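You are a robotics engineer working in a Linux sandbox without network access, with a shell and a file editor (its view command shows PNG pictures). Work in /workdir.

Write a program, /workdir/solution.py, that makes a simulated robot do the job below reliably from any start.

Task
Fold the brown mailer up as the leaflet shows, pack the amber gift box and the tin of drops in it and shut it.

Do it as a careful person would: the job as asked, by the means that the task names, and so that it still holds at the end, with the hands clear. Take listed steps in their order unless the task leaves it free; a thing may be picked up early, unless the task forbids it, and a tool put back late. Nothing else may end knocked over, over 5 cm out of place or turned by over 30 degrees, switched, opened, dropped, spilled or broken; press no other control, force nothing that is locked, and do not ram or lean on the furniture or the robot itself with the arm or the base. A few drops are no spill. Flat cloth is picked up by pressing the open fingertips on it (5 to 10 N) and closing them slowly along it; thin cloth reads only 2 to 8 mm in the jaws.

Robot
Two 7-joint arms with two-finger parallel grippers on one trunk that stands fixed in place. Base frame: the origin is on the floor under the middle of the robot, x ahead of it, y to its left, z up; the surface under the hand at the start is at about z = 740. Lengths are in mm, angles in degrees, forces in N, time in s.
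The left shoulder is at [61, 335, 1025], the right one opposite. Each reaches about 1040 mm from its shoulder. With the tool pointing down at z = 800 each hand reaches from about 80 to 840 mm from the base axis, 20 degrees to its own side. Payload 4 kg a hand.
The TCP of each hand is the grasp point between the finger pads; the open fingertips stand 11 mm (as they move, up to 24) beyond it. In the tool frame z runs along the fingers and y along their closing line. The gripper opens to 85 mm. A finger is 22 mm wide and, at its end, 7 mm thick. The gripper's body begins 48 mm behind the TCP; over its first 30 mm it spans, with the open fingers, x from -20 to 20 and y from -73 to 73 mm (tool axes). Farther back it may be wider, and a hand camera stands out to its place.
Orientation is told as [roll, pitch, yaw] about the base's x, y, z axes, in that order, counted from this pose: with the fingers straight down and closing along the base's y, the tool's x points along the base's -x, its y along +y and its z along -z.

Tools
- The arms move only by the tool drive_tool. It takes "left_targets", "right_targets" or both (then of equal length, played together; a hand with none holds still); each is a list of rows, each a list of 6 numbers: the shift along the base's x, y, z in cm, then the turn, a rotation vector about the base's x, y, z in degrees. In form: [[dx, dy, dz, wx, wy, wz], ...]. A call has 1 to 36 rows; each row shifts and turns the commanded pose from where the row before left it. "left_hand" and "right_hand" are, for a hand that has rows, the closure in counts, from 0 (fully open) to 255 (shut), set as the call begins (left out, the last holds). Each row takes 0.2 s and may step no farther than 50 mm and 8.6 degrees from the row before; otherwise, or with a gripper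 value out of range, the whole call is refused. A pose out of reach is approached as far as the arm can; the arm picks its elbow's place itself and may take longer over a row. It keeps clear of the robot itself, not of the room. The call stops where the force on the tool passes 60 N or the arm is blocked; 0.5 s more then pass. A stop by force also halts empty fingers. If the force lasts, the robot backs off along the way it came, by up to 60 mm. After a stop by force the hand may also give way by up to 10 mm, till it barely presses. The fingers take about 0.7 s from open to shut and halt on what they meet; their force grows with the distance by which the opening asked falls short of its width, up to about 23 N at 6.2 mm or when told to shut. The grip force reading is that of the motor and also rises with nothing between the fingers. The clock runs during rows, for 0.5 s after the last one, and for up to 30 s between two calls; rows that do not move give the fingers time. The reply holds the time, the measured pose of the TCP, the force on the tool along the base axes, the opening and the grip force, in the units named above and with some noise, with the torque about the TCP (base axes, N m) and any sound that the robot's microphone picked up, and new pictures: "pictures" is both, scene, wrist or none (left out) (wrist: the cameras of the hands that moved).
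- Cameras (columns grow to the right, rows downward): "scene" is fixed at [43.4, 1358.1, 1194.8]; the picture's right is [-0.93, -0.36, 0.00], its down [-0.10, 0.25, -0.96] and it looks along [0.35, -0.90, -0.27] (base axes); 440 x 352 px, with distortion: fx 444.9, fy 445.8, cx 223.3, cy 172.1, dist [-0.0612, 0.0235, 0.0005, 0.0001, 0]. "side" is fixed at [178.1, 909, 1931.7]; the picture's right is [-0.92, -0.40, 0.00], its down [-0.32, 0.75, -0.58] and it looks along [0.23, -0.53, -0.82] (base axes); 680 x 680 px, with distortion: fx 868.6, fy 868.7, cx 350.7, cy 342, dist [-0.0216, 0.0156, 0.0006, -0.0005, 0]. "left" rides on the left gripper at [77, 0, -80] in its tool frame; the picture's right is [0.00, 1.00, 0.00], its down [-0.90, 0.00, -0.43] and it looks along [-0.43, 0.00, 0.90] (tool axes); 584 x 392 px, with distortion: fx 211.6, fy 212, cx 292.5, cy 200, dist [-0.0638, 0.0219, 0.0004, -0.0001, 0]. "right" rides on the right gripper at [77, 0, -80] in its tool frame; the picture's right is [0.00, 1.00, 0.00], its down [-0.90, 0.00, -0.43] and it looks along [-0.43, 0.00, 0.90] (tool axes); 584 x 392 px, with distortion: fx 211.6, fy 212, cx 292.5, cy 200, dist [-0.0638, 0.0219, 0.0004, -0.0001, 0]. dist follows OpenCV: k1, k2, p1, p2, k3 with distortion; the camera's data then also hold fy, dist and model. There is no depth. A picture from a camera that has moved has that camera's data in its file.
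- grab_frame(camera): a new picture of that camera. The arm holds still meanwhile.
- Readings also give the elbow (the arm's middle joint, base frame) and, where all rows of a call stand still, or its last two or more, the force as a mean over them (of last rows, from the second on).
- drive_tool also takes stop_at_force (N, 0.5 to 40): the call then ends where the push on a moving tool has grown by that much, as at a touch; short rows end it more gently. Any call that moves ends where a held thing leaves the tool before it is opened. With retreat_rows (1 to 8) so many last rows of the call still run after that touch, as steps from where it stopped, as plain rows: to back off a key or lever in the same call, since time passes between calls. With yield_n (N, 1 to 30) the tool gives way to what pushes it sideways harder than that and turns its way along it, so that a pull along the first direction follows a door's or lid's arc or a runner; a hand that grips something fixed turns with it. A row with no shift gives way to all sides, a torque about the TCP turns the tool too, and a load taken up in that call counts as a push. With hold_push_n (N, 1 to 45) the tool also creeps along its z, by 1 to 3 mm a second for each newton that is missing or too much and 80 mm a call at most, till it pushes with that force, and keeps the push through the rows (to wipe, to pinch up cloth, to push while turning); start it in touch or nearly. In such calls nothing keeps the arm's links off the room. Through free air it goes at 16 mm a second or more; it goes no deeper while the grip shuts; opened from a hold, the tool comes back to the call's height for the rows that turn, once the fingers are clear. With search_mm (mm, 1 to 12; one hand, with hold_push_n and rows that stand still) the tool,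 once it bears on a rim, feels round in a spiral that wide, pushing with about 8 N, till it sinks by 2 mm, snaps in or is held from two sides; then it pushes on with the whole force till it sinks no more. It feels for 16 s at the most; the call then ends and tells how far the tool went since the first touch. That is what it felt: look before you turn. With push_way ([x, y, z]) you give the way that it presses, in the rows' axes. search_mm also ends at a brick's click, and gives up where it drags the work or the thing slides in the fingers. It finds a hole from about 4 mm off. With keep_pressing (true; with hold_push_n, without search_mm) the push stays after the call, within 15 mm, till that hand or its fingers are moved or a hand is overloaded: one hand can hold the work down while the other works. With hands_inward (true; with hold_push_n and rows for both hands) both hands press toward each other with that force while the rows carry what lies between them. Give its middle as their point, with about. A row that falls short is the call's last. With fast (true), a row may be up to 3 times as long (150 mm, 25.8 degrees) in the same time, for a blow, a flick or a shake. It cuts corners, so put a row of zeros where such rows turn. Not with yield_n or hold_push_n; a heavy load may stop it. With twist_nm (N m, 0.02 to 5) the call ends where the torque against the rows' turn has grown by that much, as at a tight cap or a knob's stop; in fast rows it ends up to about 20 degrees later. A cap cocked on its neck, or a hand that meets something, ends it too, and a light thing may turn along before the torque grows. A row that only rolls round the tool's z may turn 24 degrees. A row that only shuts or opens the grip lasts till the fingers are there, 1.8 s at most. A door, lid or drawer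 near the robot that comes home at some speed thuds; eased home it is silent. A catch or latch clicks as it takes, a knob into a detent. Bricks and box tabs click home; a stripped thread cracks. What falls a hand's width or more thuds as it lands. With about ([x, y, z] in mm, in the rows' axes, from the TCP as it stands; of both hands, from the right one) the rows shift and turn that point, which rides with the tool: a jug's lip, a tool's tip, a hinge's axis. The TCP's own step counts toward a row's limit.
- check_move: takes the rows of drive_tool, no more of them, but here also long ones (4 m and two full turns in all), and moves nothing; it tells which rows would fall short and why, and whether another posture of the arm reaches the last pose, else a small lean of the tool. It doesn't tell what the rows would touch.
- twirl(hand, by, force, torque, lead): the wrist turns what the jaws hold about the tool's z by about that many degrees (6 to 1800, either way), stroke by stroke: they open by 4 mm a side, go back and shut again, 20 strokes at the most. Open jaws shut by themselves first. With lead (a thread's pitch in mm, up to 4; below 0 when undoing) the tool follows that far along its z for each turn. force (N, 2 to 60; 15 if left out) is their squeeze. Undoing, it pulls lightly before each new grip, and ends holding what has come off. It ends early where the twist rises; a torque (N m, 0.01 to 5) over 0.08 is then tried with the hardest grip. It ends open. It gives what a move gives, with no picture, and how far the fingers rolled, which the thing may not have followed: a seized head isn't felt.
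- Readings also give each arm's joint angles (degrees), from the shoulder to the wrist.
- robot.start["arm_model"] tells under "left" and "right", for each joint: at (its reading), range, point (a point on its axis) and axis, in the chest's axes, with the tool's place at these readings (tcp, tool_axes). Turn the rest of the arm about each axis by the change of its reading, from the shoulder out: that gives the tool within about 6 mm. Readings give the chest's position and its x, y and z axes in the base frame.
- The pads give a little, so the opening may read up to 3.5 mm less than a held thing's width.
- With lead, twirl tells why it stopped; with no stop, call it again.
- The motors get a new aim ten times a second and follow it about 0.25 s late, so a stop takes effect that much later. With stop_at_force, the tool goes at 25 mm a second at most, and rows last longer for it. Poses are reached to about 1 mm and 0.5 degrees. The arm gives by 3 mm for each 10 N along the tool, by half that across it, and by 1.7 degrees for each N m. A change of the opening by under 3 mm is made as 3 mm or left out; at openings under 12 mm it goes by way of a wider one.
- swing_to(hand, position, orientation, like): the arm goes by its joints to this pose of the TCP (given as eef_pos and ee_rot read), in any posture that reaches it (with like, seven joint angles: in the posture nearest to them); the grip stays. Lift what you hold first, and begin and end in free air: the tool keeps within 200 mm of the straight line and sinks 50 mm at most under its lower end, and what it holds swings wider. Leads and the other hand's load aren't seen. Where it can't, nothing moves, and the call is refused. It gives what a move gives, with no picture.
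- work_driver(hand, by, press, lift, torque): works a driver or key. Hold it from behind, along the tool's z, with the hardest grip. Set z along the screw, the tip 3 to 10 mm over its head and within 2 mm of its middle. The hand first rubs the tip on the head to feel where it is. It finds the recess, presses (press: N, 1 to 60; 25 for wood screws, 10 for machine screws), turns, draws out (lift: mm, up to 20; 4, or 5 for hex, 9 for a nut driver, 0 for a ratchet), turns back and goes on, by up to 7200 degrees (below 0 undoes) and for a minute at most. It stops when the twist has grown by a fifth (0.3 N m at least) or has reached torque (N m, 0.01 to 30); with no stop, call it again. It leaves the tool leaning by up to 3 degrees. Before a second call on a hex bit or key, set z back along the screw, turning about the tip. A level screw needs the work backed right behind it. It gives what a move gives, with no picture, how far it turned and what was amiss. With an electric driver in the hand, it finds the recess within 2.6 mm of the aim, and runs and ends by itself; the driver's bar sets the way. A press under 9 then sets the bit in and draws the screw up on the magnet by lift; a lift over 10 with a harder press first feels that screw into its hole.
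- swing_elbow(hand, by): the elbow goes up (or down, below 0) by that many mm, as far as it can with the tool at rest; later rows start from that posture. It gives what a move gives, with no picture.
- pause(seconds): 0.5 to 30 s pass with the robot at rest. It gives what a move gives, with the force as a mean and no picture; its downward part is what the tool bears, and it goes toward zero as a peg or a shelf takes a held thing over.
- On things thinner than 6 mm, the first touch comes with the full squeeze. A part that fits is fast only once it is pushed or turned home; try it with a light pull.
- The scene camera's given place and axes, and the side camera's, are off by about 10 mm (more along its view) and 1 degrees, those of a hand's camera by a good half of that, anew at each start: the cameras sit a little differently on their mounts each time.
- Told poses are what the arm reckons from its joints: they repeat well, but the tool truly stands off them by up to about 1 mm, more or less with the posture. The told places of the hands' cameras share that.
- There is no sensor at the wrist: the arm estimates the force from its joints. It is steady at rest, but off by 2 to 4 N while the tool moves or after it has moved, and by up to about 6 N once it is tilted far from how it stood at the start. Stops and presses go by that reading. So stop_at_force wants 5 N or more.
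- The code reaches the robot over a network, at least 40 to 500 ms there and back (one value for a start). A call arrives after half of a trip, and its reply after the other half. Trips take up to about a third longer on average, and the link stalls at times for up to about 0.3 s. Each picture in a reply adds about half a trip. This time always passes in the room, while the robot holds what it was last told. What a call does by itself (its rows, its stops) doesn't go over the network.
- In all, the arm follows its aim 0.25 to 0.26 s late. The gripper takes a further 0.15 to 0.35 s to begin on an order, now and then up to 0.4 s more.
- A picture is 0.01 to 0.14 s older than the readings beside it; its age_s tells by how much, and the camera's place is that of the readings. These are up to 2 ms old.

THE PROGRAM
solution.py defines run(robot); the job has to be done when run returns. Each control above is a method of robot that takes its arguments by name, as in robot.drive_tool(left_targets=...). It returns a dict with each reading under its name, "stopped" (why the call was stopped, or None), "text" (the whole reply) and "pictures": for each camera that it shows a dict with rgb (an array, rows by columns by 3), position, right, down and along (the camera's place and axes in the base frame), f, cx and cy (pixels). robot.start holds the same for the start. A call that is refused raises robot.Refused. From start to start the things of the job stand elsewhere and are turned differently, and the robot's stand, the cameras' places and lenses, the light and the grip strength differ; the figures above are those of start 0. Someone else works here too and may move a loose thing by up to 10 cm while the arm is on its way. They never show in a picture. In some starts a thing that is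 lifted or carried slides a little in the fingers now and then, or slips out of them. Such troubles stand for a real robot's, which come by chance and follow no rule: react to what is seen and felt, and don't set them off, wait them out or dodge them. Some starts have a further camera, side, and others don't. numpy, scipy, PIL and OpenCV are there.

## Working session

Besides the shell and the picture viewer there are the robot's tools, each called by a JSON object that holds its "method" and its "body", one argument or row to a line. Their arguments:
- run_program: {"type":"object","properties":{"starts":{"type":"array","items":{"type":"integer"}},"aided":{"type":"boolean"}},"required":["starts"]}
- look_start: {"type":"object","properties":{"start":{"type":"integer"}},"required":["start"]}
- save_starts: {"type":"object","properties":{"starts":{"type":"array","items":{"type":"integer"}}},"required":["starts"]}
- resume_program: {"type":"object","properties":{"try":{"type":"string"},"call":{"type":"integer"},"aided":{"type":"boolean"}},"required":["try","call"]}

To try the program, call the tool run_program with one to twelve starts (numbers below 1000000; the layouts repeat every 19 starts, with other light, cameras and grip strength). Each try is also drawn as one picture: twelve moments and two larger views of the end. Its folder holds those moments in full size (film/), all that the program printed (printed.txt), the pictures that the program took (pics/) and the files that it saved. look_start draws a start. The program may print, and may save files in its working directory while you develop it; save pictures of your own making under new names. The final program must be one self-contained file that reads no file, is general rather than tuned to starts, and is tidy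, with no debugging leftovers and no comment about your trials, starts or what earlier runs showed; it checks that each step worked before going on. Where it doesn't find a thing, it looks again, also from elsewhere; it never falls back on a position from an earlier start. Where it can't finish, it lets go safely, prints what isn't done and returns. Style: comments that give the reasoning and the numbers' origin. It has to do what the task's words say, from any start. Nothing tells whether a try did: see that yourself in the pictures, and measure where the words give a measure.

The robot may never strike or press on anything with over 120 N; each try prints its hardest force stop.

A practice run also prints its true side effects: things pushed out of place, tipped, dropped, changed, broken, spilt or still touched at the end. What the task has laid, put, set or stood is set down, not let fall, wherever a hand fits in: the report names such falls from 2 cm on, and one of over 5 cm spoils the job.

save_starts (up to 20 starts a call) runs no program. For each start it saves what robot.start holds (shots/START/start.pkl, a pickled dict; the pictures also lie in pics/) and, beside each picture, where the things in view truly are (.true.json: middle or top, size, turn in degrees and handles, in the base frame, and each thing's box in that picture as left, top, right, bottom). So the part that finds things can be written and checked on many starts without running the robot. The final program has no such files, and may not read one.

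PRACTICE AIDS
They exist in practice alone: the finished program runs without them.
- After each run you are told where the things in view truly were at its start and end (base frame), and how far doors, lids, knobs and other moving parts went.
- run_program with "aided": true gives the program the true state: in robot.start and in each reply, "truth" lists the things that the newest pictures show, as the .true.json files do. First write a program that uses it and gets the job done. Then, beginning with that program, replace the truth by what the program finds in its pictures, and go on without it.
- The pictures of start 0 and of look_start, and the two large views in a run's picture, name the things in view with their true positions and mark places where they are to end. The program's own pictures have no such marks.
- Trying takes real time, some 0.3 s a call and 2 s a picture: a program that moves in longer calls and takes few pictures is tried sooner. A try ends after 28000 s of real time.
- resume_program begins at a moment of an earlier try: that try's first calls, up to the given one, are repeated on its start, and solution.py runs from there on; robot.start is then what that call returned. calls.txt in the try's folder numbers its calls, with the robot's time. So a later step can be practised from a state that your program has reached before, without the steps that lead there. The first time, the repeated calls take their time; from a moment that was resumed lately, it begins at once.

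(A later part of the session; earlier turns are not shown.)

```bash
cd /workdir && ./lg
```

```text
== /workdir/runs/018_start5
home [4] 431,-50,741 -89.0 t0  | L 0,0,1 R 1,-2,0  
drag [10] 412,-2,742 -90.0 t0  | L 1,1,1 R -1,-2,-0  
lift [17] 412,-2,741 -90.0 t0 lid=4 | L 1,-0,1 R -5,-4,22  
rel [19] 412,-2,741 -90.0 t0  | L 0,-1,1 R -5,-4,22  
lift [23] 412,-2,741 -90.0 t0 B=28 lid=22 Lw=10 | L 3,1,1 R -5,-4,22  
rel [25] 412,-2,741 -90.0 t0 B=6 lid=6 Lw=1 | L 0,-1,0 R -5,-4,22  
under [29] 413,-2,741 -91.0 t0  | L -0,7,10 R -2,-4,19  
B80 [31] 414,-2,741 -92.0 t0 B=66 lid=20 tuck=2 | L 0,-2,2 R -1,-4,21  
B rest [34] 414,-2,741 -93.0 t0 B=25 lid=7 | L -1,-1,1 R -1,-4,21  
B90 [42] 413,-3,749 -93.0 t3 B=79 lid=17 RFe=2 Ro=2 | L -0,-0,1 R -4,0,27  
B125 [44] 413,-3,741 -93.0 t0 B=113 Ro=0 | L 1,-0,2 R -4,0,27  
B143 [45] 413,-3,741 -93.0 t0  | L 2,1,2 R -4,0,28  
B100 [47] 413,-3,741 -93.0 t0 B=92 lid=11 | L -1,-1,2 R -4,0,27  
B rest [51] 413,-3,742 -93.0 t0 B=58 | L 1,0,1 R 0,1,-2  
drag [59] 482,-1,742 -90.0 t0  | L 0,-0,0 R 0,1,-2  
drag [64] 499,1,742 -89.0 t0  | L 0,0,-0 R 0,-1,-1  
   FAR left hand out of reach, approached as far as the arm can: row 8 (row 8: the arm would meet the robot's body; short by 35.0 mm and 8.0 degrees)
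seesaw [69] 501,1,755 -89.0 t11 B=49 lid=6 | L -1,-1,0 R 0,1,1  
under [76] 501,1,755 -89.0 t11  | L -2,-2,-1 R 0,0,-1  
rest [77] 501,1,752 -89.0 t9  | L -2,-2,-1 R -1,0,-1  
held [80] 507,1,741 -92.0 t0 F=15 | L -4,-0,0 R -2,-1,17  
F50 [82] 508,2,741 -92.0 t0 F=2 | L -2,-1,-1 R -1,-1,17  
F90 [83] 508,2,741 -92.0 t0  | L -1,-0,2 R -1,-1,17  
F125 [85] 508,2,741 -92.0 t0  | L -1,-1,0 R -1,-1,17  
F140 [86] 508,2,741 -92.0 t0  | L -1,0,2 R -1,-1,17  
F150 [87] 508,2,741 -92.0 t0  | L -0,0,2 R -1,-1,17  
F95 [89] 508,2,741 -92.0 t0  | L 0,-1,2 R -1,-1,17  
F rest [91] 508,2,741 -92.0 t0  | L -0,-1,1 R -1,-1,17  
   STOP stopped in row 6 (left hand): the force on the tool passed its limit at 60 N (the readings are from after the stop); the commanded pose is now the measured one
ear90 [100] 507,3,741 -93.0 t0  | L -0,1,1 R 0,2,2  
ear130 [101] 507,3,741 -93.0 t0  | L -1,0,1 R 0,2,2  
ear150 [102] 507,3,741 -93.0 t0  | L 0,-1,1 R 0,2,2  
ear175 [103] 507,3,741 -93.0 t0  | L 1,0,1 R 0,2,2  
ear rest [105] 507,3,741 -93.0 t0  | L 1,-0,0 R -0,1,2  
ear90 [110] 506,2,741 -92.0 t0 B=54 LBe=90 | L -1,0,1 R 0,0,2  
ear130 [112] 507,2,741 -92.0 t0 LBe=133 | L -2,-0,0 R 0,1,0  
ear150 [112] 507,2,741 -92.0 t0 B=48 LBe=151 | L -2,-1,-0 R 1,1,1  
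ear175 [114] 508,1,741 -93.0 t0 B=44 LBe=172 | L -3,1,1 R 1,2,1  
ear rest [116] 508,1,741 -93.0 t0 LBe=88 | L 0,-0,1 R 1,2,1  
   STOP stopped in row 6 (right hand): the force on the tool passed its limit at 60 N (the readings are from after the stop); the commanded pose is now the measured one
ear150 [128] 507,-1,741 -93.0 t0 RFe=-0 | L -0,-0,3 R -1,-1,-1  
ear rest [130] 507,-1,741 -93.0 t0  | L -1,0,4 R -0,1,-1  
ear150 [134] 508,0,741 -92.0 t0 B=50 RBe=153 | L 0,1,3 R -1,3,-2  
ear rest [137] 508,0,741 -92.0 t0 RBe=77 | L 0,1,3 R 1,0,-2  
   FAR right hand out of reach, approached as far as the arm can: row 6 (row 6: joint 4 at its end (1 is at the shoulder); short by 17.0 mm and 7.0 degrees)
   FAR right hand out of reach, approached as far as the arm can: row 1 (row 1: joint 4 at its end (1 is at the shoulder); short by 13.0 mm and 6.0 degrees)
   FAR right hand out of reach, approached as far as the arm can: row 1 (row 1: joint 4 at its end (1 is at the shoulder); short by 14.0 mm and 6.0 degrees)
pinched 0.0 [148] 508,0,741 -92.0 t0  | L -0,-0,0 R -2,4,-1  
tilt [150] 508,0,741 -92.0 t0  | L -1,-1,1 R 1,0,-1  
under [153] 508,0,741 -92.0 t0  | L 0,-1,0 R -0,-1,-2  
down [154] 508,0,741 -92.0 t0  | L 0,-0,1 R -2,0,-2  
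O35 [156] 508,0,741 -92.0 t0  | L -0,-1,1 R -0,0,-1  
O60 [157] 508,0,741 -92.0 t0  | L 0,0,1 R -1,0,-3  
O88 [158] 508,0,741 -92.0 t0  | L 1,-1,1 R -2,1,-3  
upright [160] 508,0,741 -92.0 t0  | L 1,-0,1 R 0,1,-1  
I0 [163] 508,0,741 -92.0 t0  | L 0,-1,2 R 0,1,-2  
I25 [164] 508,0,741 -92.0 t0  | L 0,1,0 R 0,1,-2  
I50 [165] 508,0,741 -92.0 t0  | L 0,-1,1 R 0,1,-2  
I75 [166] 508,0,741 -92.0 t0  | L 1,0,1 R 0,1,-2  
I90 [167] 508,0,741 -92.0 t0  | L -0,-1,1 R 0,0,-2  
I110 [168] 508,0,741 -92.0 t0  | L 1,-1,1 R 0,1,-2  
I125 [168] 508,0,741 -92.0 t0  | L 2,-0,0 R 1,1,-2  
w30 29.6 [170] 508,0,741 -92.0 t0  | L -0,-0,2 R 0,1,-2  
w18 17.6 [171] 508,0,741 -92.0 t0  | L 1,-1,1 R 0,1,-2  
w9 0.0 [172] 508,0,741 -92.0 t0  | L 0,-1,1 R 0,1,-2  
open [174] 508,0,741 -92.0 t0  | L 1,-1,1 R 0,0,-2  
free [176] 508,0,741 -92.0 t0  | L 0,-1,1 R 0,-1,0  
real 802.7299697399139 sim 177.1
```

View /workdir/runs/018_start5/film.png

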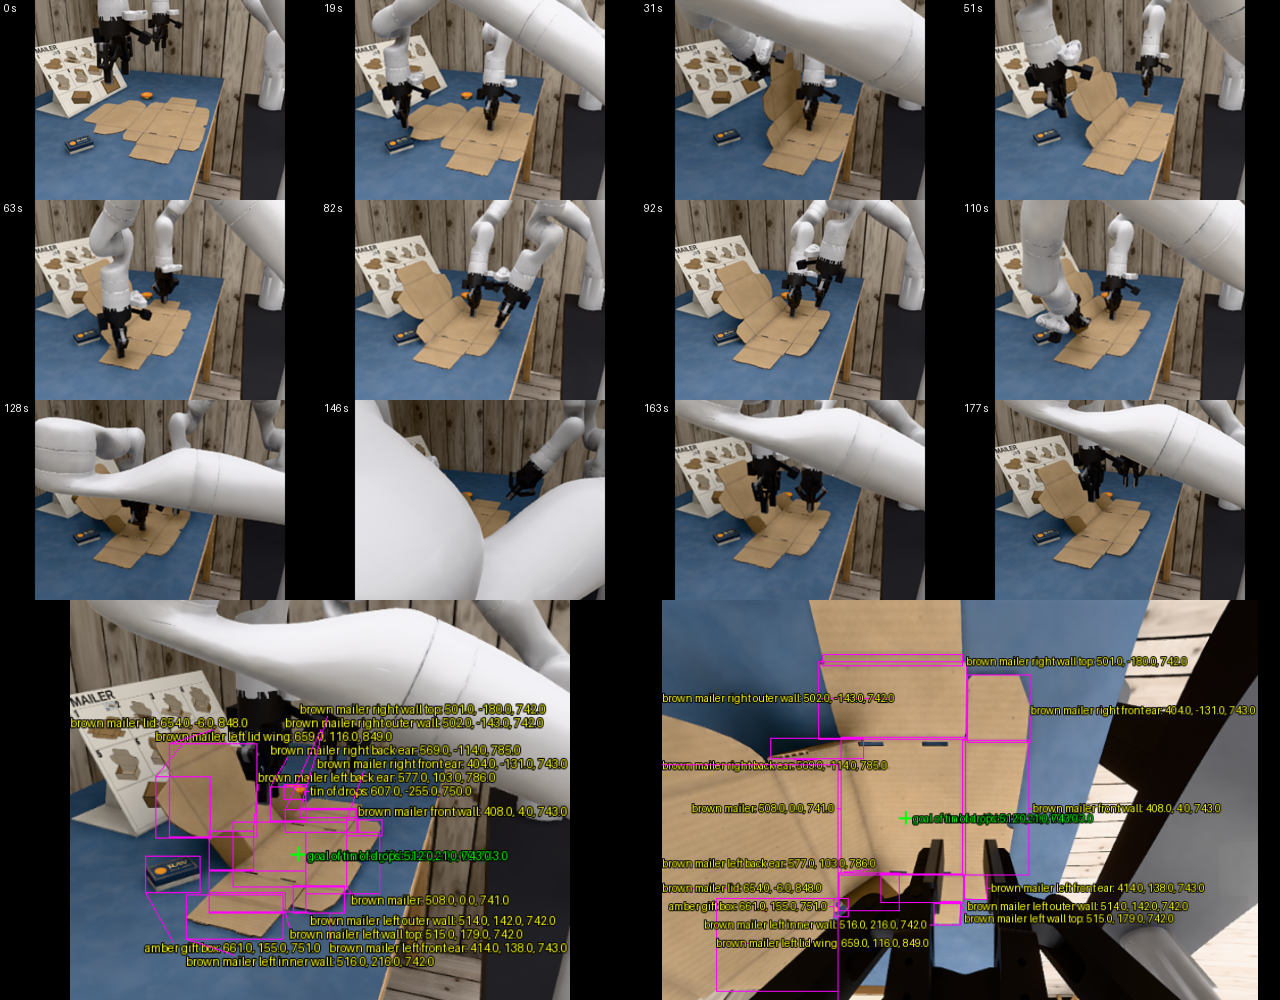

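```bash
cd /workdir && ls runs/018_start5/ runs/018_start5/film runs/018_start5/pics; sed -n 1,60p runs/018_start5/calls.txt | cut -c1-110; cat runs/018_start5/jl.txt | sed -n 30,50p
```

```text
runs/018_start5/:
calls.txt
film
film.png
jl.txt
log.txt
pics
printed.txt
solution.py

runs/018_start5/film:
00_0s.png
01_19s.png
02_31s.png
03_51s.png
04_63s.png
05_82s.png
06_92s.png
07_110s.png
08_128s.png
09_146s.png
10_163s.png
11_177s.png

runs/018_start5/pics:
000_left.json
000_left.png
000_right.json
000_right.png
000_scene.json
000_scene.png
000_side.json
000_side.png
067_left.json
067_left.png
067_scene.json
067_scene.png
098_left.json
098_left.png
098_scene.json
098_scene.png
128_left.json
128_left.png
128_right.json
128_right.png
128_scene.json
128_scene.png
1 1.7 s swing_to
2 3.7 s swing_to
3 5.4 s drive_tool
4 6.5 s drive_tool
5 7.5 s drive_tool
6 8.7 s drive_tool
7 9.7 s drive_tool
8 12.2 s drive_tool
9 13.4 s drive_tool
10 14.4 s drive_tool
11 15.2 s drive_tool
12 17.1 s drive_tool
13 18.9 s drive_tool
14 20.2 s drive_tool
15 21.0 s drive_tool
16 22.8 s drive_tool
17 24.6 s drive_tool
18 27.4 s drive_tool
19 28.6 s drive_tool
20 31.3 s drive_tool
21 34.1 s drive_tool
22 35.6 s drive_tool
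23 37.8 s drive_tool
24 39.0 s drive_tool
25 42.3 s drive_tool
26 43.9 s drive_tool
27 45.1 s drive_tool
28 47.1 s drive_tool
29 51.4 s drive_tool
30 53.1 s drive_tool
31 54.9 s drive_tool
32 55.8 s drive_tool
33 57.4 s drive_tool
34 59.0 s drive_tool
35 59.8 s drive_tool
36 60.8 s drive_tool
37 61.7 s drive_tool
38 62.5 s drive_tool
39 63.5 s drive_tool
40 67.7 s drive_tool
41 69.2 s drive_tool
42 75.5 s drive_tool
43 77.1 s drive_tool
44 78.8 s drive_tool
45 80.0 s drive_tool
46 81.6 s drive_tool
47 83.2 s drive_tool
48 84.8 s drive_tool
49 85.9 s drive_tool
50 86.9 s drive_tool
51 89.0 s drive_tool
52 90.8 s drive_tool
53 91.6 s drive_tool
54 93.5 s drive_tool
55 94.9 s drive_tool
56 96.1 s drive_tool
57 98.0 s drive_tool
58 100.0 s drive_tool
59 101.2 s drive_tool
60 102.3 s drive_tool
55.8|[4, 39, -19, 118, 26, 27, 100]|[322, 316, 1354]|[424, 208, 767]|[0, 0, 37]|[16, 36, -3, 122, 5, 22, 114]|[297, -268, 1367]|[404, -214, 767]|[0, 0, -43]
57.4|[1, 45, -21, 102, 24, 37, 104]|[355, 330, 1324]|[506, 211, 767]|[0, 0, 40]|[12, 43, -5, 102, 6, 36, 120]|[342, -278, 1333]|[509, -210, 767]|[0, 0, -40]
59.0|[-1, 41, -23, 101, 22, 43, 105]|[334, 339, 1344]|[506, 212, 805]|[0, 0, 40]|[11, 39, -6, 101, 6, 41, 120]|[321, -286, 1352]|[510, -211, 804]|[0, 0, -40]
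59.8|[-1, 37, -25, 105, 22, 43, 104]|[309, 340, 1364]|[481, 210, 825]|[0, 0, 40]|[11, 34, -7, 105, 6, 41, 119]|[295, -290, 1372]|[483, -212, 824]|[0, 0, -40]
60.8|[1, 42, -22, 107, 24, 36, 102]|[339, 330, 1340]|[482, 211, 777]|[0, 0, 40]|[12, 40, -5, 107, 6, 34, 119]|[325, -279, 1348]|[483, -213, 776]|[0, 0, -40]
61.7|[2, 43, -21, 107, 25, 34, 101]|[345, 327, 1334]|[482, 210, 767]|[0, 0, 40]|[12, 41, -5, 107, 6, 32, 119]|[331, -277, 1343]|[484, -213, 767]|[0, 0, -40]
62.5|[1, 45, -22, 102, 25, 38, 103]|[356, 332, 1324]|[506, 211, 767]|[0, 0, 40]|[11, 43, -5, 102, 6, 36, 120]|[342, -279, 1333]|[507, -211, 767]|[0, 0, -40]
63.5|[0, 41, -23, 101, 22, 42, 106]|[334, 337, 1344]|[507, 211, 805]|[0, 0, 40]|[11, 39, -6, 101, 6, 40, 120]|[320, -286, 1353]|[509, -211, 804]|[0, 0, -40]
67.7|[101, 38, 49, 133, -21, 6, -42]|[16, 70, 1353]|[336, 52, 818]|[0, 29, -179]|[4, 49, -47, 60, 27, 77, 139]|[376, -318, 1302]|[599, -46, 966]|[10, 0, 1]
69.2|[101, 38, 49, 133, -21, 6, -42]|[17, 70, 1353]|[336, 52, 818]|[0, 29, -179]|[12, 67, -43, 27, 30, 87, 151]|[439, -260, 1193]|[708, -44, 904]|[10, 0, 1]
75.5|[68, 43, -2, 132, 104, 37, -172]|[173, 64, 1331]|[354, 40, 770]|[0, 37, -179]|[11, 67, -43, 28, 30, 87, 151]|[439, -261, 1194]|[708, -45, 904]|[10, 0, 1]
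77.1|[68, 43, -2, 132, 104, 37, -173]|[173, 64, 1331]|[354, 40, 770]|[0, 37, -179]|[3, 48, -47, 62, 26, 75, 139]|[368, -321, 1312]|[590, -48, 968]|[10, 0, 1]
78.8|[68, 43, -2, 132, 104, 37, -173]|[173, 64, 1331]|[354, 40, 770]|[0, 37, -179]|[-8, 54, -44, 100, 31, 32, 136]|[394, -386, 1275]|[505, -71, 777]|[20, 0, 1]
80.0|[68, 43, -2, 132, 104, 36, -172]|[174, 64, 1331]|[353, 41, 768]|[0, 36, -179]|[-8, 55, -44, 100, 32, 30, 135]|[399, -384, 1268]|[508, -71, 766]|[20, -1, 1]
81.6|[51, 34, -7, 124, 68, 24, -120]|[212, 153, 1375]|[372, 40, 798]|[0, 22, -179]|[-8, 55, -43, 100, 32, 30, 135]|[399, -384, 1268]|[508, -71, 766]|[20, -1, 1]
83.2|[5, 43, -44, 106, 35, 39, -67]|[342, 311, 1337]|[420, 43, 820]|[9, 0, -179]|[-8, 55, -44, 100, 32, 30, 135]|[399, -384, 1268]|[508, -71, 766]|[20, -1, 1]
84.8|[-5, 54, -51, 95, 28, 49, -51]|[396, 369, 1275]|[454, 48, 811]|[15, -10, 179]|[-8, 55, -44, 100, 32, 30, 136]|[399, -384, 1268]|[508, -71, 766]|[20, -1, 1]
85.9|[-5, 56, -50, 93, 28, 49, -50]|[403, 366, 1266]|[465, 48, 802]|[15, -10, 179]|[-8, 55, -44, 100, 32, 30, 136]|[399, -384, 1268]|[508, -71, 766]|[20, -1, 1]
86.9|[-5, 57, -50, 92, 29, 49, -50]|[407, 365, 1260]|[471, 49, 794]|[15, -10, 180]|[-8, 55, -44, 100, 32, 30, 136]|[399, -384, 1268]|[508, -70, 766]|[20, -1, 1]
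89.0|[2, 45, -46, 104, 33, 41, -63]|[356, 327, 1324]|[425, 42, 820]|[10, -3, -179]|[-8, 55, -44, 100, 32, 30, 136]|[399, -384, 1268]|[508, -70, 766]|[20, -1, 1]
90.8|[23, 28, -34, 115, 39, 39, -84]|[239, 260, 1399]|[376, 41, 872]|[2, 12, -179]|[-8, 55, -44, 100, 32, 30, 136]|[399, -384, 1268]|[508, -70, 766]|[20, -1, 1]
```

```bash
cd /workdir && cat sim/ik.py; sed -n '1,29p' runs/018_start5/jl.txt | cut -d'|' -f1,2,4,5,6,8,9 | tr -d ' ' ; echo; sed -n '51,200p' runs/018_start5/jl.txt | cut -d'|' -f1,2,4,5,6,8,9 | tr -d ' ' | awk 'NR%2==1'
```

```text
"""Offset-free shoulder-elbow-wrist model of the arm: joint angles for a tool pose and an elbow swivel."""
import numpy as np
def unit(v): return v/np.linalg.norm(v,axis=-1,keepdims=True)
def sang(a,b,ax): return np.degrees(np.arctan2((np.cross(a,b)*ax).sum(-1),(a*b).sum(-1)))
def joints(h,p,R,sw):
    """h=-1 left; sw>0 turns the elbow outward; returns j2,j3,j4,j5,j6,j7 (j7=0: camera away from the forearm)"""
    S=np.array([61,-h*335,1025.]); W=p-309.6*R[:,2]; d=np.linalg.norm(W-S); n=(W-S)/d; dd=np.clip(d,107,734.9)
    a=(420.8**2-314.3**2+dd*dd)/2/dd; r=np.sqrt(420.8**2-a*a); e1=unit(np.array([0,0,1])-n*n[2]); e2=np.cross(n,e1)*h
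    s=np.radians(np.atleast_1d(sw))[:,None]; E=S+a*n+r*(np.cos(s)*e1+np.sin(s)*e2); u=unit(E-S); f=unit(W-E); t=R[:,2]
    a2=unit(np.cross([0,0,1],u)); a4=unit(np.cross(u,f)); a6=unit(np.cross(f,t))
    ang=lambda a,b:np.degrees(np.arccos(np.clip((a*b).sum(-1),-1,1)))
    j7=sang(np.cross(t,a6)*-1,R[:,0]+0*f,t)
    return np.stack([ang(u,np.array([0,0,1])),sang(a2,a4,u),ang(u,f),sang(a4,a6,f),ang(f,t),j7],-1),d,E
if __name__=='__main__':
    import pickle
    R=np.diag([-1.,1,-1])
    for s in (0,5,8):
        st=pickle.load(open('/workdir/shots/%d/start.pkl'%s,'rb'))
        for h,n in((-1,'left'),(1,'right')):
            sw=np.arange(-90,90,1.); J,d,E=joints(h,np.array(st[n+'_eef_pos']),R,sw); i=np.linalg.norm(E-st[n+'_elbow'],axis=1).argmin()
            print(n,sw[i],J[i].round(),np.round(st[n+'_joint angles']))
5.4|[15,32,-13,112,11,37,104]|[427,162,824]|[0,0,41]|[-8,32,-24,116,20,36,111]|[435,-261,824]|[0,0,-39]
6.5|[17,38,-11,114,14,29,101]|[427,162,775]|[0,0,41]|[-4,37,-20,118,25,28,107]|[435,-261,776]|[0,0,-39]
7.5|[17,39,-10,114,14,28,101]|[428,162,766]|[0,0,41]|[-3,39,-19,118,26,27,106]|[435,-261,767]|[0,0,-39]
8.7|[9,36,-11,122,17,23,106]|[409,216,767]|[-1,0,40]|[8,38,-17,121,25,25,96]|[409,-205,767]|[0,0,-40]
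9.7|[7,31,-14,120,14,30,108]|[407,219,804]|[0,0,40]|[5,32,-20,119,21,31,100]|[406,-204,804]|[0,0,-40]
12.2|[10,62,-19,56,18,65,134]|[676,136,784]|[0,0,19]|[17,46,-32,105,28,29,117]|[413,10,777]|[12,0,0]
13.4|[10,62,-19,56,18,65,134]|[675,136,785]|[0,0,19]|[18,47,-31,105,29,27,116]|[414,9,766]|[12,0,0]
14.4|[10,63,-19,56,19,63,134]|[676,136,764]|[0,0,19]|[18,47,-31,105,29,27,116]|[414,9,766]|[12,0,0]
15.2|[10,62,-19,60,19,60,132]|[668,134,765]|[0,0,19]|[18,47,-31,105,29,27,116]|[414,9,766]|[12,0,0]
17.1|[10,48,-20,67,16,67,131]|[617,131,878]|[0,0,19]|[17,47,-31,105,29,27,117]|[414,9,766]|[12,0,0]
18.9|[10,61,-19,55,18,66,134]|[675,136,795]|[0,0,19]|[18,47,-31,105,29,27,116]|[414,9,766]|[12,0,0]
20.2|[10,63,-18,56,18,63,134]|[676,136,764]|[0,0,19]|[17,47,-31,105,29,27,117]|[414,9,766]|[12,0,0]
21.0|[10,62,-18,60,19,60,132]|[668,134,765]|[0,0,19]|[17,47,-31,105,29,27,117]|[414,9,766]|[12,0,0]
22.8|[9,48,-21,67,17,67,130]|[618,132,879]|[0,0,19]|[17,47,-31,105,29,27,117]|[414,9,766]|[12,0,0]
24.6|[10,61,-20,55,19,66,134]|[676,136,795]|[0,0,19]|[17,47,-31,105,29,27,116]|[414,9,766]|[12,0,0]
27.4|[-25,86,-66,58,21,56,174]|[696,128,769]|[-49,0,0]|[17,47,-31,105,29,27,117]|[414,9,766]|[12,0,0]
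28.6|[-22,88,-71,58,29,54,168]|[698,89,768]|[-49,0,1]|[18,47,-31,105,29,27,116]|[414,10,766]|[12,0,0]
31.3|[-37,64,-80,94,21,45,150]|[536,80,967]|[-50,0,-1]|[17,47,-31,105,29,27,116]|[416,10,766]|[12,0,0]
34.1|[-28,84,-74,60,26,62,169]|[688,142,829]|[-50,0,-1]|[17,47,-31,105,29,27,116]|[416,10,766]|[12,0,0]
35.6|[-28,84,-74,60,26,62,169]|[688,141,829]|[-50,0,-1]|[-20,38,-41,123,28,26,138]|[404,-206,803]|[12,0,-3]
37.8|[-20,88,-72,55,27,58,169]|[698,73,788]|[-50,0,-2]|[-19,42,-38,124,31,21,138]|[408,-206,777]|[14,0,-2]
39.0|[-20,88,-72,55,27,58,169]|[698,73,788]|[-50,0,-2]|[-18,43,-36,124,33,18,137]|[409,-204,766]|[14,0,-2]
42.3|[-40,62,-83,101,22,43,148]|[496,79,973]|[-50,0,-2]|[-18,43,-36,124,33,19,137]|[409,-205,766]|[14,0,-2]
43.9|[-35,37,-78,118,21,37,132]|[371,76,948]|[-29,0,-2]|[-18,43,-36,124,33,19,137]|[409,-205,766]|[14,0,-2]
45.1|[-20,29,-68,124,24,34,120]|[318,74,905]|[-19,0,-2]|[-18,43,-36,124,33,19,137]|[409,-205,766]|[14,0,-2]
47.1|[-40,54,-82,106,21,42,144]|[459,78,974]|[-44,0,-2]|[-18,43,-36,124,33,19,137]|[409,-205,766]|[14,0,-2]
51.4|[-38,46,-65,94,30,62,131]|[522,260,914]|[-14,5,18]|[-24,38,-46,122,28,28,140]|[407,-206,815]|[14,0,-2]
53.1|[0,32,-25,116,21,37,104]|[424,208,825]|[0,0,37]|[15,28,-4,120,3,32,115]|[403,-214,824]|[0,0,-43]
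54.9|[4,38,-20,118,26,29,100]|[424,208,777]|[0,0,37]|[16,34,-4,122,5,24,114]|[403,-214,776]|[0,0,-43]

91.6|[23,28,-34,115,39,39,-84]|[376,41,872]|[2,12,-179]|[-8,55,-44,100,32,30,136]|[508,-70,766]|[20,-1,1]
94.9|[-22,32,-30,103,-7,47,-89]|[495,239,893]|[0,-20,-89]|[1,52,-40,98,32,34,124]|[500,-44,777]|[15,0,-3]
98.0|[14,39,-12,116,7,24,-117]|[422,144,768]|[0,-5,-93]|[1,53,-39,98,33,33,124]|[500,-44,767]|[15,0,-3]
101.2|[14,36,-17,112,2,29,-116]|[425,97,800]|[0,-10,-93]|[1,53,-40,98,33,32,124]|[501,-44,767]|[15,0,-3]
103.3|[20,41,-16,110,3,26,-121]|[422,62,772]|[0,-10,-93]|[1,53,-40,98,33,32,124]|[501,-44,767]|[15,0,-3]
107.6|[-12,76,-29,47,-10,82,-85]|[622,169,765]|[-24,-39,-85]|[1,53,-39,98,34,32,124]|[501,-44,767]|[15,0,-3]
111.5|[-20,55,-41,108,-22,10,-67]|[558,97,794]|[17,-36,-98]|[1,53,-39,98,34,33,124]|[501,-44,767]|[15,0,-3]
113.5|[-4,51,-29,102,-25,12,-75]|[578,59,787]|[16,-30,-97]|[1,53,-39,98,34,32,124]|[501,-44,767]|[15,0,-3]
120.2|[-22,73,-97,95,67,81,109]|[504,109,893]|[-15,0,-3]|[30,33,47,105,-49,66,-53]|[496,-237,903]|[0,-20,87]
122.9|[-14,82,-86,95,80,70,103]|[506,47,766]|[-15,0,-3]|[30,33,47,105,-49,66,-53]|[496,-238,903]|[0,-20,87]
127.7|[-14,82,-85,95,79,70,103]|[506,47,767]|[-16,0,-3]|[57,41,40,115,-57,41,-71]|[416,-73,788]|[0,-10,87]
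131.6|[-14,82,-85,95,79,70,103]|[506,47,767]|[-16,0,-3]|[7,70,28,61,-62,91,-61]|[606,-183,765]|[24,-39,78]
137.2|[-14,82,-85,95,79,70,103]|[506,47,767]|[-16,0,-3]|[10,48,31,96,-66,74,-39]|[560,-205,847]|[1,-40,87]
140.8|[-56,82,-105,100,57,82,116]|[484,305,901]|[-29,10,14]|[60,26,48,108,-31,56,-91]|[422,-116,914]|[0,-7,87]
144.5|[-56,82,-105,100,57,82,116]|[484,305,901]|[-29,10,14]|[45,30,-20,145,-65,-43,-83]|[365,-94,842]|[-38,-6,92]
147.5|[-56,82,-105,100,57,82,116]|[484,305,901]|[-29,10,15]|[36,34,-33,145,-67,-52,-81]|[366,-94,841]|[-39,-6,92]
152.7|[-57,103,-100,106,71,74,136]|[476,260,776]|[-41,0,-2]|[-4,47,-56,102,-136,-52,18]|[446,-72,843]|[0,-6,88]
155.7|[-48,88,-102,108,70,76,121]|[475,236,837]|[-28,0,-2]|[26,35,-20,124,-102,-20,-27]|[420,-72,792]|[-18,-6,90]
158.5|[-14,67,-92,89,67,91,106]|[505,122,901]|[-2,0,-2]|[26,35,-20,124,-102,-20,-27]|[420,-72,792]|[-18,-6,90]
160.9|[-16,68,-91,91,68,90,106]|[506,142,888]|[-1,0,-2]|[0,49,-49,106,-134,-43,16]|[439,-72,797]|[0,-6,88]
163.7|[-13,69,-91,90,68,90,105]|[505,123,884]|[0,0,-2]|[0,49,-49,106,-134,-43,16]|[439,-72,797]|[0,-6,88]
165.6|[-10,71,-88,90,70,88,103]|[504,95,857]|[-1,0,-2]|[0,49,-49,106,-134,-43,16]|[439,-72,797]|[0,-6,88]
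167.6|[-9,73,-86,91,73,85,101]|[503,88,826]|[-1,0,-2]|[0,49,-49,106,-134,-43,16]|[439,-72,797]|[0,-6,88]
169.8|[-10,74,-84,92,74,84,101]|[504,96,809]|[-1,0,-2]|[0,49,-49,106,-134,-43,16]|[439,-72,797]|[0,-6,88]
172.5|[-11,75,-85,93,75,84,101]|[504,106,808]|[-1,0,-2]|[0,49,-49,106,-134,-43,16]|[439,-72,797]|[0,-6,88]
176.3|[-11,67,-92,87,67,92,105]|[504,106,907]|[-1,0,-2]|[-5,41,-58,100,-144,-57,23]|[439,-73,897]|[0,-6,88]
```

```bash
cd /workdir && cat sim/rep.py
```

```text
"""Local stand-in for the practice robot: same calls, rough physics, for designing motions."""
import numpy as np, mujoco, cv2, pickle, copy
from scipy.spatial.transform import Rotation as Rot
R0=np.diag([-1.,1.,-1.])
def rpy(r,p,y): return Rot.from_euler('xyz',[r,p,y],degrees=True).as_matrix()@R0
def rect(u0,u1,v0,v1): return [(u0,v0),(u1,v0),(u1,v1),(u0,v1)]
EAR=[(105.5,69.5),(163,69.5),(167,73),(167,116),(145,129),(105.5,132.5)]
WING=[(97,258),(156,238),(156,191),(140,167),(125,150),(110,139),(97,136)]
# name: parent, pivot, axis, polygon, hinge length
PAN={'base':(None,(0,0),None,rect(-108.5,108.5,-66.7,66.7),0),
 'front wall':('base',(0,-66.7),(-1,0),rect(-105.5,105.5,-135.3,-66.7),211),
 'back wall':('base',(0,66.7),(1,0),rect(-105.5,105.5,66.7,134),211),
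 'lid':('back wall',(0,134),(1,0),rect(-97,97,134,264),194),
 'tuck flap':('lid',(0,264),(1,0),[(-92,264),(92,264),(92,306),(86,320),(72,326),(-72,326),(-86,320),(-92,306)],184)}
for n,s in(('left',-1),('right',1)):
    m=lambda P,t=1:[(s*u,t*v) for u,v in P]
    PAN[n+' front ear']=('front wall',(s*105.5,-101),(0,-s),m(EAR,-1),63)
    PAN[n+' back ear']=('back wall',(s*105.5,101),(0,-s),m(EAR),63)
    PAN[n+' outer wall']=('base',(s*108.5,0),(0,-s),m(rect(108.5,176.5,-67,67)),133)
    PAN[n+' wall top']=(n+' outer wall',(s*176.5,0),(0,-s),m(rect(176.5,183.1,-64,64)),128)
    PAN[n+' inner wall']=(n+' wall top',(s*183.1,0),(0,-s),m([(183.1,-63),(248,-60),(248,60),(183.1,63)]),126)
    PAN[n+' lid wing']=('lid',(s*97,197),(0,-s),m(WING),122)
SH={'front wall':'F','back wall':'B','lid':'lid','tuck flap':'tuck','left front ear':'LFe','right front ear':'RFe','left back ear':'LBe','right back ear':'RBe','left outer wall':'Lo','left wall top':'Lt','left inner wall':'Li','right outer wall':'Ro','right wall top':'Rt','right inner wall':'Ri','left lid wing':'Lw','right lid wing':'Rw'}
f3=lambda v:' '.join('%.6f'%(x/1000) for x in v)
def build(limit=135,mu_card=.4,mu_fin=.65,mu_tab=.42):
    meshes='';
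    def body(n):
        nonlocal meshes
        par,pv,ax,poly,L=PAN[n]; o=np.array(PAN[par][1]) if par else np.zeros(2)
        vs=[(u-pv[0],v-pv[1],z) for u,v in poly for z in(-1.5,1.5)]
        meshes+='<mesh name="%s" vertex="%s"/>'%(n,' '.join(f3(v) for v in vs))
        s='<body name="%s" pos="%s">'%(n,f3([pv[0]-o[0],pv[1]-o[1],0]))
        s+='<joint name="%s" axis="%g %g 0" range="-40 %g" armature="2e-5" damping="%g"/>'%(n,ax[0],ax[1],limit,4e-5*L) if par else '<freejoint name="base"/>'
        s+='<geom name="%s" type="mesh" mesh="%s" density="170" friction="%g" rgba=".8 .6 .35 1"/>'%(n,n,mu_card)
        return s+''.join(body(c) for c in PAN if PAN[c][0]==n)+'</body>'
    blank=body('base')
    def box(n,x0,x1,y0,y1,z0,z1,mu=.4,rgba='.25 .25 .28 1'):
        return '<geom name="%s" type="box" pos="%s" size="%s" friction="%g" priority="2" rgba="%s" class="g"/>'%(n,f3([(x0+x1)/2,(y0+y1)/2,(z0+z1)/2]),f3([abs(x1-x0)/2,abs(y1-y0)/2,abs(z1-z0)/2]),mu,rgba)
    def bar(n,hx,a,b,t):
        a=np.array(a,float);b=np.array(b,float);e=b-a
        return '<geom name="%s" type="box" pos="%s" size="%s" euler="%g 0 0" priority="2" friction=".4" rgba=".3 .3 .33 1" class="g"/>'%(n,f3([0,*(a+b)/2]),f3([hx,np.hypot(*e)/2,t]),np.degrees(np.arctan2(e[1],e[0])))
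    gr='';eq='';act=''
    for h in('left','right'):
        H=h[0].upper(); col='.75 .75 .9 1' if h=='left' else '.9 .75 .75 1'
        s='<body name="%s" gravcomp="1"><joint name="%s" type="free"/><inertial pos="0 0 0" mass="3" diaginertia=".03 .03 .03"/>'%(h,h)
        s+='<body gravcomp="1">'+box(H+':palm',-20,20,-35,35,-100,-66)+box(H+':side',-53,-20,-25,25,-117,-83)+box(H+':cam',37,96,-16,16,-110,-82,rgba='.2 .5 .2 1')+box(H+':vision',37,80,-50,50,-170,-140,rgba=col)
        s+='<geom name="%s:body" type="cylinder" fromto="0 0 -.1 0 0 -.15" size=".0375" class="g" rgba=".3 .3 .33 1"/><geom name="%s:wrist" type="cylinder" fromto="0 0 -.15 0 0 -.34" size=".044" class="g" rgba="%s"/></body>'%(H,H,col)
        for k,g in(('p',1),('m',-1)):
            s+='<body pos="%s" gravcomp="1"><joint name="%s%sa" axis="%d 0 0" range="-1 47" armature=".004" damping=".25"/>'%(f3([0,g*12.7,-76.6]),H,k,g)+bar(H+':knuckle'+k,19,(0,0),(g*37.6,43),5)
            s+='<body pos="%s" gravcomp="1"><joint name="%s%sb" axis="%d 0 0" armature=".001" damping=".01"/>'%(f3([0,g*37.6,43]),H,k,-g)
            s+=box(H+':pad'+k,-11,11,g*-7.7,g*-.7,7.1,44.6,mu_fin,'.1 .1 .1 1')+bar(H+':follow'+k,13,(0,4),(g*17.9,-6.4),6)+'</body></body>'
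            s+='<body pos="%s" gravcomp="1"><joint name="%s%sc" axis="%d 0 0" armature=".001" damping=".01"/>'%(f3([0,g*30.6,-83.1]),H,k,g)+bar(H+':driver'+k,12,(0,0),(g*31.5,-3.8),6)+bar(H+':coupler'+k,12,(g*31.5,-3.8),(g*37.6,43),5.5)+'</body>'
            for a,b in(('b','a'),('c','a')): eq+='<joint joint1="%s%s%s" joint2="%s%s%s" solref=".003 1" solimp=".99 .999 .001"/>'%(H,k,a,H,k,b)
        eq+='<joint joint1="%sma" joint2="%spa" solref=".003 1" solimp=".99 .999 .001"/>'%(H,H)
        act+='<position name="%s" joint="%spa" kp="42" forcerange="-2.4 2.4"/>'%(H,H)
        gr+=s+'</body>'
    xml='''<mujoco><option timestep=".001" integrator="implicitfast" cone="elliptic" impratio="5"><flag multiccd="enable"/></option>
<default><geom solref=".003 1" solimp=".95 .99 .0005"/><joint solreflimit=".003 1"/><default class="g"><geom contype="2" conaffinity="1" density="50"/></default></default>
<asset>%s</asset><worldbody><geom name="table" type="plane" size="2 2 .1" pos="0 0 .74" friction="%g" priority="1" rgba=".3 .45 .65 1"/>%s%s
<body name="gift" pos=".6 .45 .751"><freejoint name="gift"/><geom name="gift" type="box" size=".0375 .025 .011" mass=".04" friction=".5" rgba=".1 .1 .4 1"/></body>
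<body name="tin" pos=".6 -.45 .75"><freejoint name="tin"/><geom name="tin" type="cylinder" size=".027 .01" mass=".04" friction=".5" rgba="1 .5 .1 1"/></body>
</worldbody><equality>%s</equality><actuator>%s</actuator></mujoco>'''%(meshes,mu_tab,blank,gr,eq,act)
    return mujoco.MjModel.from_xml_string(xml)
def axrot(a,t):
    c,s=np.cos(t),np.sin(t); x,y,z=a
    return c*np.eye(3)+s*np.array([[0,-z,y],[z,0,-x],[-y,x,0]])+(1-c)*np.outer(a,a)
from ik import joints
SW=np.arange(-20,71,10.)
class Arm:
    def __init__(s,m,h): s.tcp=np.array(m['tcp'])+[0,0,1024.8]; s.h=h; s.j7=None; s.q=np.zeros(7)
    def ik(s,p,R):
        J,d,E=joints(s.h,p,R,SW); j7=J[:,5]%360-180
        s.j7=j7 if s.j7 is None else s.j7+(j7-s.j7+180)%360-180
        m=np.min([142-J[:,2],114-J[:,4],J[:,4]-18,170-abs(J[:,3]),170-abs(s.j7),122-J[:,0]],axis=0); k=np.argmax(np.minimum(m,10)-abs(SW-20)*.01)
        if d>728: return 'far %.0f'%d
        if m[k]<0 or (m>0).sum()<3: return 'sw%d(%d) j4=%.0f j5=%.0f j6=%.0f j7=%.0f'%(SW[k],(m>0).sum(),*J[k,2:5],s.j7[k])
class Refused(Exception): pass
def qopen(w):
    """knuckle angle for an opening w (mm)"""
    return np.arctan2(37.6,43)-np.arcsin(np.clip((w/2+7.7-12.7)/57.12,-1,1))
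class Robot:
    Refused=Refused; strict=True; mute=()
    def __init__(s,pose=(430,0,-90),angles={},seed=0,ik=True,soft=1.,slope=.59,**kw):
        s.m=m=build(**kw); s.d=d=mujoco.MjData(m); s.useik=ik; s.slope=slope
        st=pickle.load(open('/workdir/shots/5/start.pkl','rb')); s.am=st['arm_model']; s.arm={h:Arm(s.am[h],-1 if h=='left' else 1) for h in('left','right')}
        s.names=[n for n in PAN if n!='base']; s.jid=np.array([m.joint(n).id for n in s.names]); s.qa=m.jnt_qposadr[s.jid]
        s.L=np.array([PAN[n][4] for n in s.names])/211*soft; s.top=np.full(16,11.); s.rest=np.zeros(16); s.latch={'left':0,'right':0}
        q=d.joint('base').qpos; q[:3]=[pose[0]/1e3,pose[1]/1e3,.7415]; q[3:]=Rot.from_euler('z',pose[2],degrees=True).as_quat(scalar_first=True)
        for n,a in angles.items():
            i=s.names.index({v:k for k,v in SH.items()}[n]); now,top=a; d.qpos[s.qa[i]]=np.radians(now); s.top[i]=top; s.rest[i]=max(0,slope*(top-11))
        s.cmd={};s.grip={'left':0,'right':0}; s.gnow={'left':0.,'right':0.}; s.F={}; s.hist=[]; s.touch={}; s.frames=[]; s.warn=[]
        for h in s.arm:
            a=s.arm[h]; s.cmd[h]=(a.tcp.copy(),rpy(0,0,0)); q=d.joint(h).qpos; q[:3]=a.tcp/1e3; q[3:]=Rot.from_matrix(rpy(0,0,0)).as_quat(scalar_first=True)
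            k=m.joint(h).dofadr[0]; m.dof_damping[k:k+3]=150; m.dof_damping[k+3:k+6]=2; a.ik(*s.cmd[h])
        s.aim=dict(s.cmd); s.gname=[m.geom(i).name for i in range(m.ngeom)]; s.bid={h:m.body(h).id for h in s.arm}
        mujoco.mj_forward(m,d); s.run(.3); s.start=s.reply(None); s.start['arm_model']=s.am
    def crease(s):
        th=np.degrees(s.d.qpos[s.qa]); s.top=np.maximum(s.top,th); back=s.top-s.slope*(s.top-11)
        s.rest=np.clip(s.rest,th-back,th+back); M=(.28+.17*np.exp(-(s.top-11)/20))*s.L; k=M/np.radians(back); r=s.rest.copy()
        for h in s.latch:
            i=[s.names.index(h+n) for n in(' outer wall',' wall top',' inner wall')]
            if not s.latch[h] and abs(th[i[0]]-90)<6 and abs(th[i].sum()-270)<3 and abs(th[i[1]]-90)<25: s.latch[h]=1; s.sound='click'
            if s.latch[h]: r[i]=90; k[i]=4
        s.m.jnt_stiffness[s.jid]=k; s.m.qpos_spring[s.qa]=np.radians(r)
    def tool(s,h): b=s.bid[h]; return s.d.xpos[b]*1e3,s.d.xmat[b].reshape(3,3).copy()
    def tick(s):
        for i,h in enumerate(('left','right')):
            p,R=s.tool(h); P,Q=s.aim[h]; e=P-p; a=R[:,2]; ax=a*(a@e); F=ax/.36+(e-ax)/.6; E=Q@R.T
            w=.5*np.array([E[2,1]-E[1,2],E[0,2]-E[2,0],E[1,0]-E[0,1]]); s.d.xfrc_applied[s.bid[h]]=np.r_[F,34*w]
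            s.F[h]=-(F-150*s.d.joint(h).qvel[:3]); s.gnow[h]+=np.clip(s.grip[h]-s.gnow[h],-1.5,1.5)
            s.d.ctrl[i]=qopen(85.2-s.gnow[h]/3-(6 if s.gnow[h]>254 else 0))
        s.crease(); mujoco.mj_step(s.m,s.d,4)
    def contacts(s):
        f=np.zeros(6); acc={}
        for i,(a,b) in enumerate(s.d.contact.geom):
            mujoco.mj_contactForce(s.m,s.d,i,f); k=tuple(sorted((SH.get(s.gname[a],s.gname[a]),SH.get(s.gname[b],s.gname[b])))); acc[k]=acc.get(k,0)+f[0]
        for k,v in acc.items():
            if v>.15 and ('table' not in k or ':' in k[0]+k[1]): s.touch[k]=max(s.touch.get(k,0),v)
    def run(s,t):
        for i in range(int(t/.004)):
            s.tick()
            if i%25==24: s.contacts()
    def gap(s):
        L=[i for i,n in enumerate(s.gname) if n[:2]=='L:']; R=[i for i,n in enumerate(s.gname) if n[:2]=='R:']; x=s.d.geom_xpos; rb=s.m.geom_rbound
        D=np.linalg.norm(x[L][:,None]-x[R][None],axis=2)-rb[L][:,None]-rb[R][None]; best=(.03,'')
        for i,j in zip(*np.where(D<.03)):
            g=mujoco.mj_geomDistance(s.m,s.d,L[i],R[j],.03,None)
            if g<best[0]: best=(g,s.gname[L[i]]+'/'+s.gname[R[j]])
        return best
    def drive_tool(s,left_targets=None,right_targets=None,left_hand=None,right_hand=None,stop_at_force=None,pictures=None,**k):
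        rows={h:np.array(r,float) for h,r in(('left',left_targets),('right',right_targets)) if r is not None}
        n=len(next(iter(rows.values()))); s.sound=None; text=''; stop=None; near=(.03,'')
        if n>36 or any(len(r)!=n or np.linalg.norm(r[:,:3],axis=1).max()>5.001*(3 if k.get('fast') else 1) or np.linalg.norm(r[:,3:],axis=1).max()>8.601*(3 if k.get('fast') else 1) for r in rows.values()): raise Refused('rows')
        for h,g in(('left',left_hand),('right',right_hand)):
            if g is not None and h in rows: s.grip[h]=g
        F0={h:s.F[h].copy() for h in rows}
        for i in range(n):
            N=50
            if stop_at_force: N=max(50,int(max(np.linalg.norm(r[i,:3]) for r in rows.values())*10/25/.004))
            new={h:(s.cmd[h][0]+r[i,:3]*10,Rot.from_rotvec(r[i,3:],degrees=True).as_matrix()@s.cmd[h][1]) for h,r in rows.items()}
            if s.useik:
                for h in rows:
                    if np.abs(rows[h][i]).max()>0:
                        e=s.arm[h].ik(*new[h])
                        if e: s.warn.append('IK %s %s'%(h[0],e))
            dR={h:Rot.from_rotvec(r[i,3:]/N,degrees=True).as_matrix() for h,r in rows.items()}
            for j in range(N):
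                for h,r in rows.items(): s.aim[h]=(s.aim[h][0]+r[i,:3]*10/N,dR[h]@s.aim[h][1])
                s.tick()
                if j%25==24: s.contacts()
                for h in rows:
                    if np.linalg.norm(s.F[h])>60: stop='force over 60 N'
                    if stop_at_force and j>10 and np.linalg.norm(s.F[h]-F0[h])>stop_at_force: stop='touch'
                if stop: break
            s.cmd=dict(s.aim); near=min(near,s.gap())
            if stop: break
        s.run(.5)
        if stop and stop!='touch' and s.strict: print(s.notes()); s.snap('STOP'); s.sheet(); raise SystemExit(stop)
        if near[0]<.02: s.warn.append('NEAR %.0fmm %s'%(near[0]*1e3,near[1]))
        return s.reply(stop,text)
    def place(s,h,p,R,grip=None):
        """teleport a hand (for setting up a trial)"""
        a=s.arm[h]; p0,Q0=s.cmd[h]
        s.cmd[h]=s.aim[h]=(np.array(p,float),R); q=s.d.joint(h).qpos; q[:3]=np.array(p)/1e3; q[3:]=Rot.from_matrix(R).as_quat(scalar_first=True)
        a.j7=None; a.ik(np.array(p,float),R)
        if grip is not None: s.grip[h]=grip
        mujoco.mj_forward(s.m,s.d)
    def pause(s,seconds): s.sound=None; s.run(seconds); return s.reply(None)
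    def truth(s):
        d=s.d; b=d.body('base'); R=b.xmat.reshape(3,3)
        T=[{'name':'brown mailer','centre':list(b.xpos*1e3),'yaw':round(np.degrees(np.arctan2(R[1,0],R[0,0])),1),'tilt':round(np.degrees(np.arccos(min(1,R[2,2]))))}]
        for n,a in zip(s.names,s.qa): T.append({'name':'brown mailer '+n,'pivot':list(d.body(n).xpos*1e3),'now':round(np.degrees(d.qpos[a]),1)})
        for n,k in(('amber gift box','gift'),('tin of drops','tin')):
            R=d.body(k).xmat.reshape(3,3); T.append({'name':n,'centre':list(d.body(k).xpos*1e3),'yaw':np.degrees(np.arctan2(R[1,0],R[0,0]))})
        return T
    def reply(s,stop,text=''):
        o={'stopped':stop,'text':text+(' sound: click' if getattr(s,'sound',None) else ''),'time_s':s.d.time,'pictures':{},'truth':s.truth()}
        for h in s.arm:
            p,R=s.tool(h); q=s.d.joint(h[0].upper()+'pa').qpos[0]
            o[h+'_eef_pos']=list(p); o[h+'_ee_rot']=list(Rot.from_matrix(R@R0).as_euler('xyz',degrees=True)); o[h+'_contact_force']=list(s.F[h]); o[h+'_ft_torque']=[0,0,0]
            o[h+'_grip_width']=2*(57.12*np.sin(np.arctan2(37.6,43)-q)+5); o[h+'_grip_force']=0; o[h+'_joint angles']=list(np.degrees(s.arm[h].q))
        return o
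    def notes(s):
        t=' '.join('%s~%s:%.0f'%(*k,v) for k,v in s.touch.items() if not(k[1] in('base','Ri') and 'pad' in k[0] or k[0]=='F' and 'pad' in k[1] and v>15)); w=[s.warn[len(s.warn)//2]+' x%d'%len(s.warn)] if s.warn else []; s.touch={}; s.warn=[]
        return t+(' !! '+' ; '.join(w) if w else '')
    def view(s,az=200,el=30,dist=900,W=400,H=330,f=640,at=None):
        m,d=s.m,s.d; c=d.body('base').xpos+[0,0,.07] if at is None else np.array(at)/1e3; az,el=np.radians([az,el])
        n=np.array([np.cos(az)*np.cos(el),np.sin(az)*np.cos(el),np.sin(el)]); r=np.array([-np.sin(az),np.cos(az),0]); dn=np.cross(r,n)
        X,Y=np.meshgrid((np.arange(W)-W/2)/f,(np.arange(H)-H/2)/f); D=(-n+X[...,None]*r+Y[...,None]*dn).reshape(-1,3); D/=np.linalg.norm(D,axis=1)[:,None]
        g=np.zeros(W*H,np.int32); t=np.zeros(W*H); N=np.zeros(W*H*3)
        mujoco.mj_multiRay(m,d,c+n*dist/1e3,D.ravel(),None,1,-1,g,t,N,W*H,10)
        N=N.reshape(-1,3); sh=.55+.3*np.abs(N@np.array([.3,.5,.81]))+.2*np.abs((N*D).sum(1))
        im=(np.clip(m.geom_rgba[g,:3]*sh[:,None],0,1)*255).reshape(H,W,3); G=g.reshape(H,W); im[G<0]=220
        e=np.zeros((H,W),bool); e[1:]|=G[1:]!=G[:-1]; e[:,1:]|=G[:,1:]!=G[:,:-1]; im[e]*=.45
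        return im[...,::-1].astype(np.uint8).copy()
    def snap(s,tag,**k):
        im=s.view(**k); cv2.putText(im,tag,(4,14),0,.5,(0,0,255),1); s.frames.append(im)
    def sheet(s,fn='/workdir/view/a.png',cols=4):
        F=s.frames+[s.frames[0]*0]*(-len(s.frames)%cols); cv2.imwrite(fn,np.vstack([np.hstack(F[i:i+cols]) for i in range(0,len(F),cols)])); s.frames=[]
```

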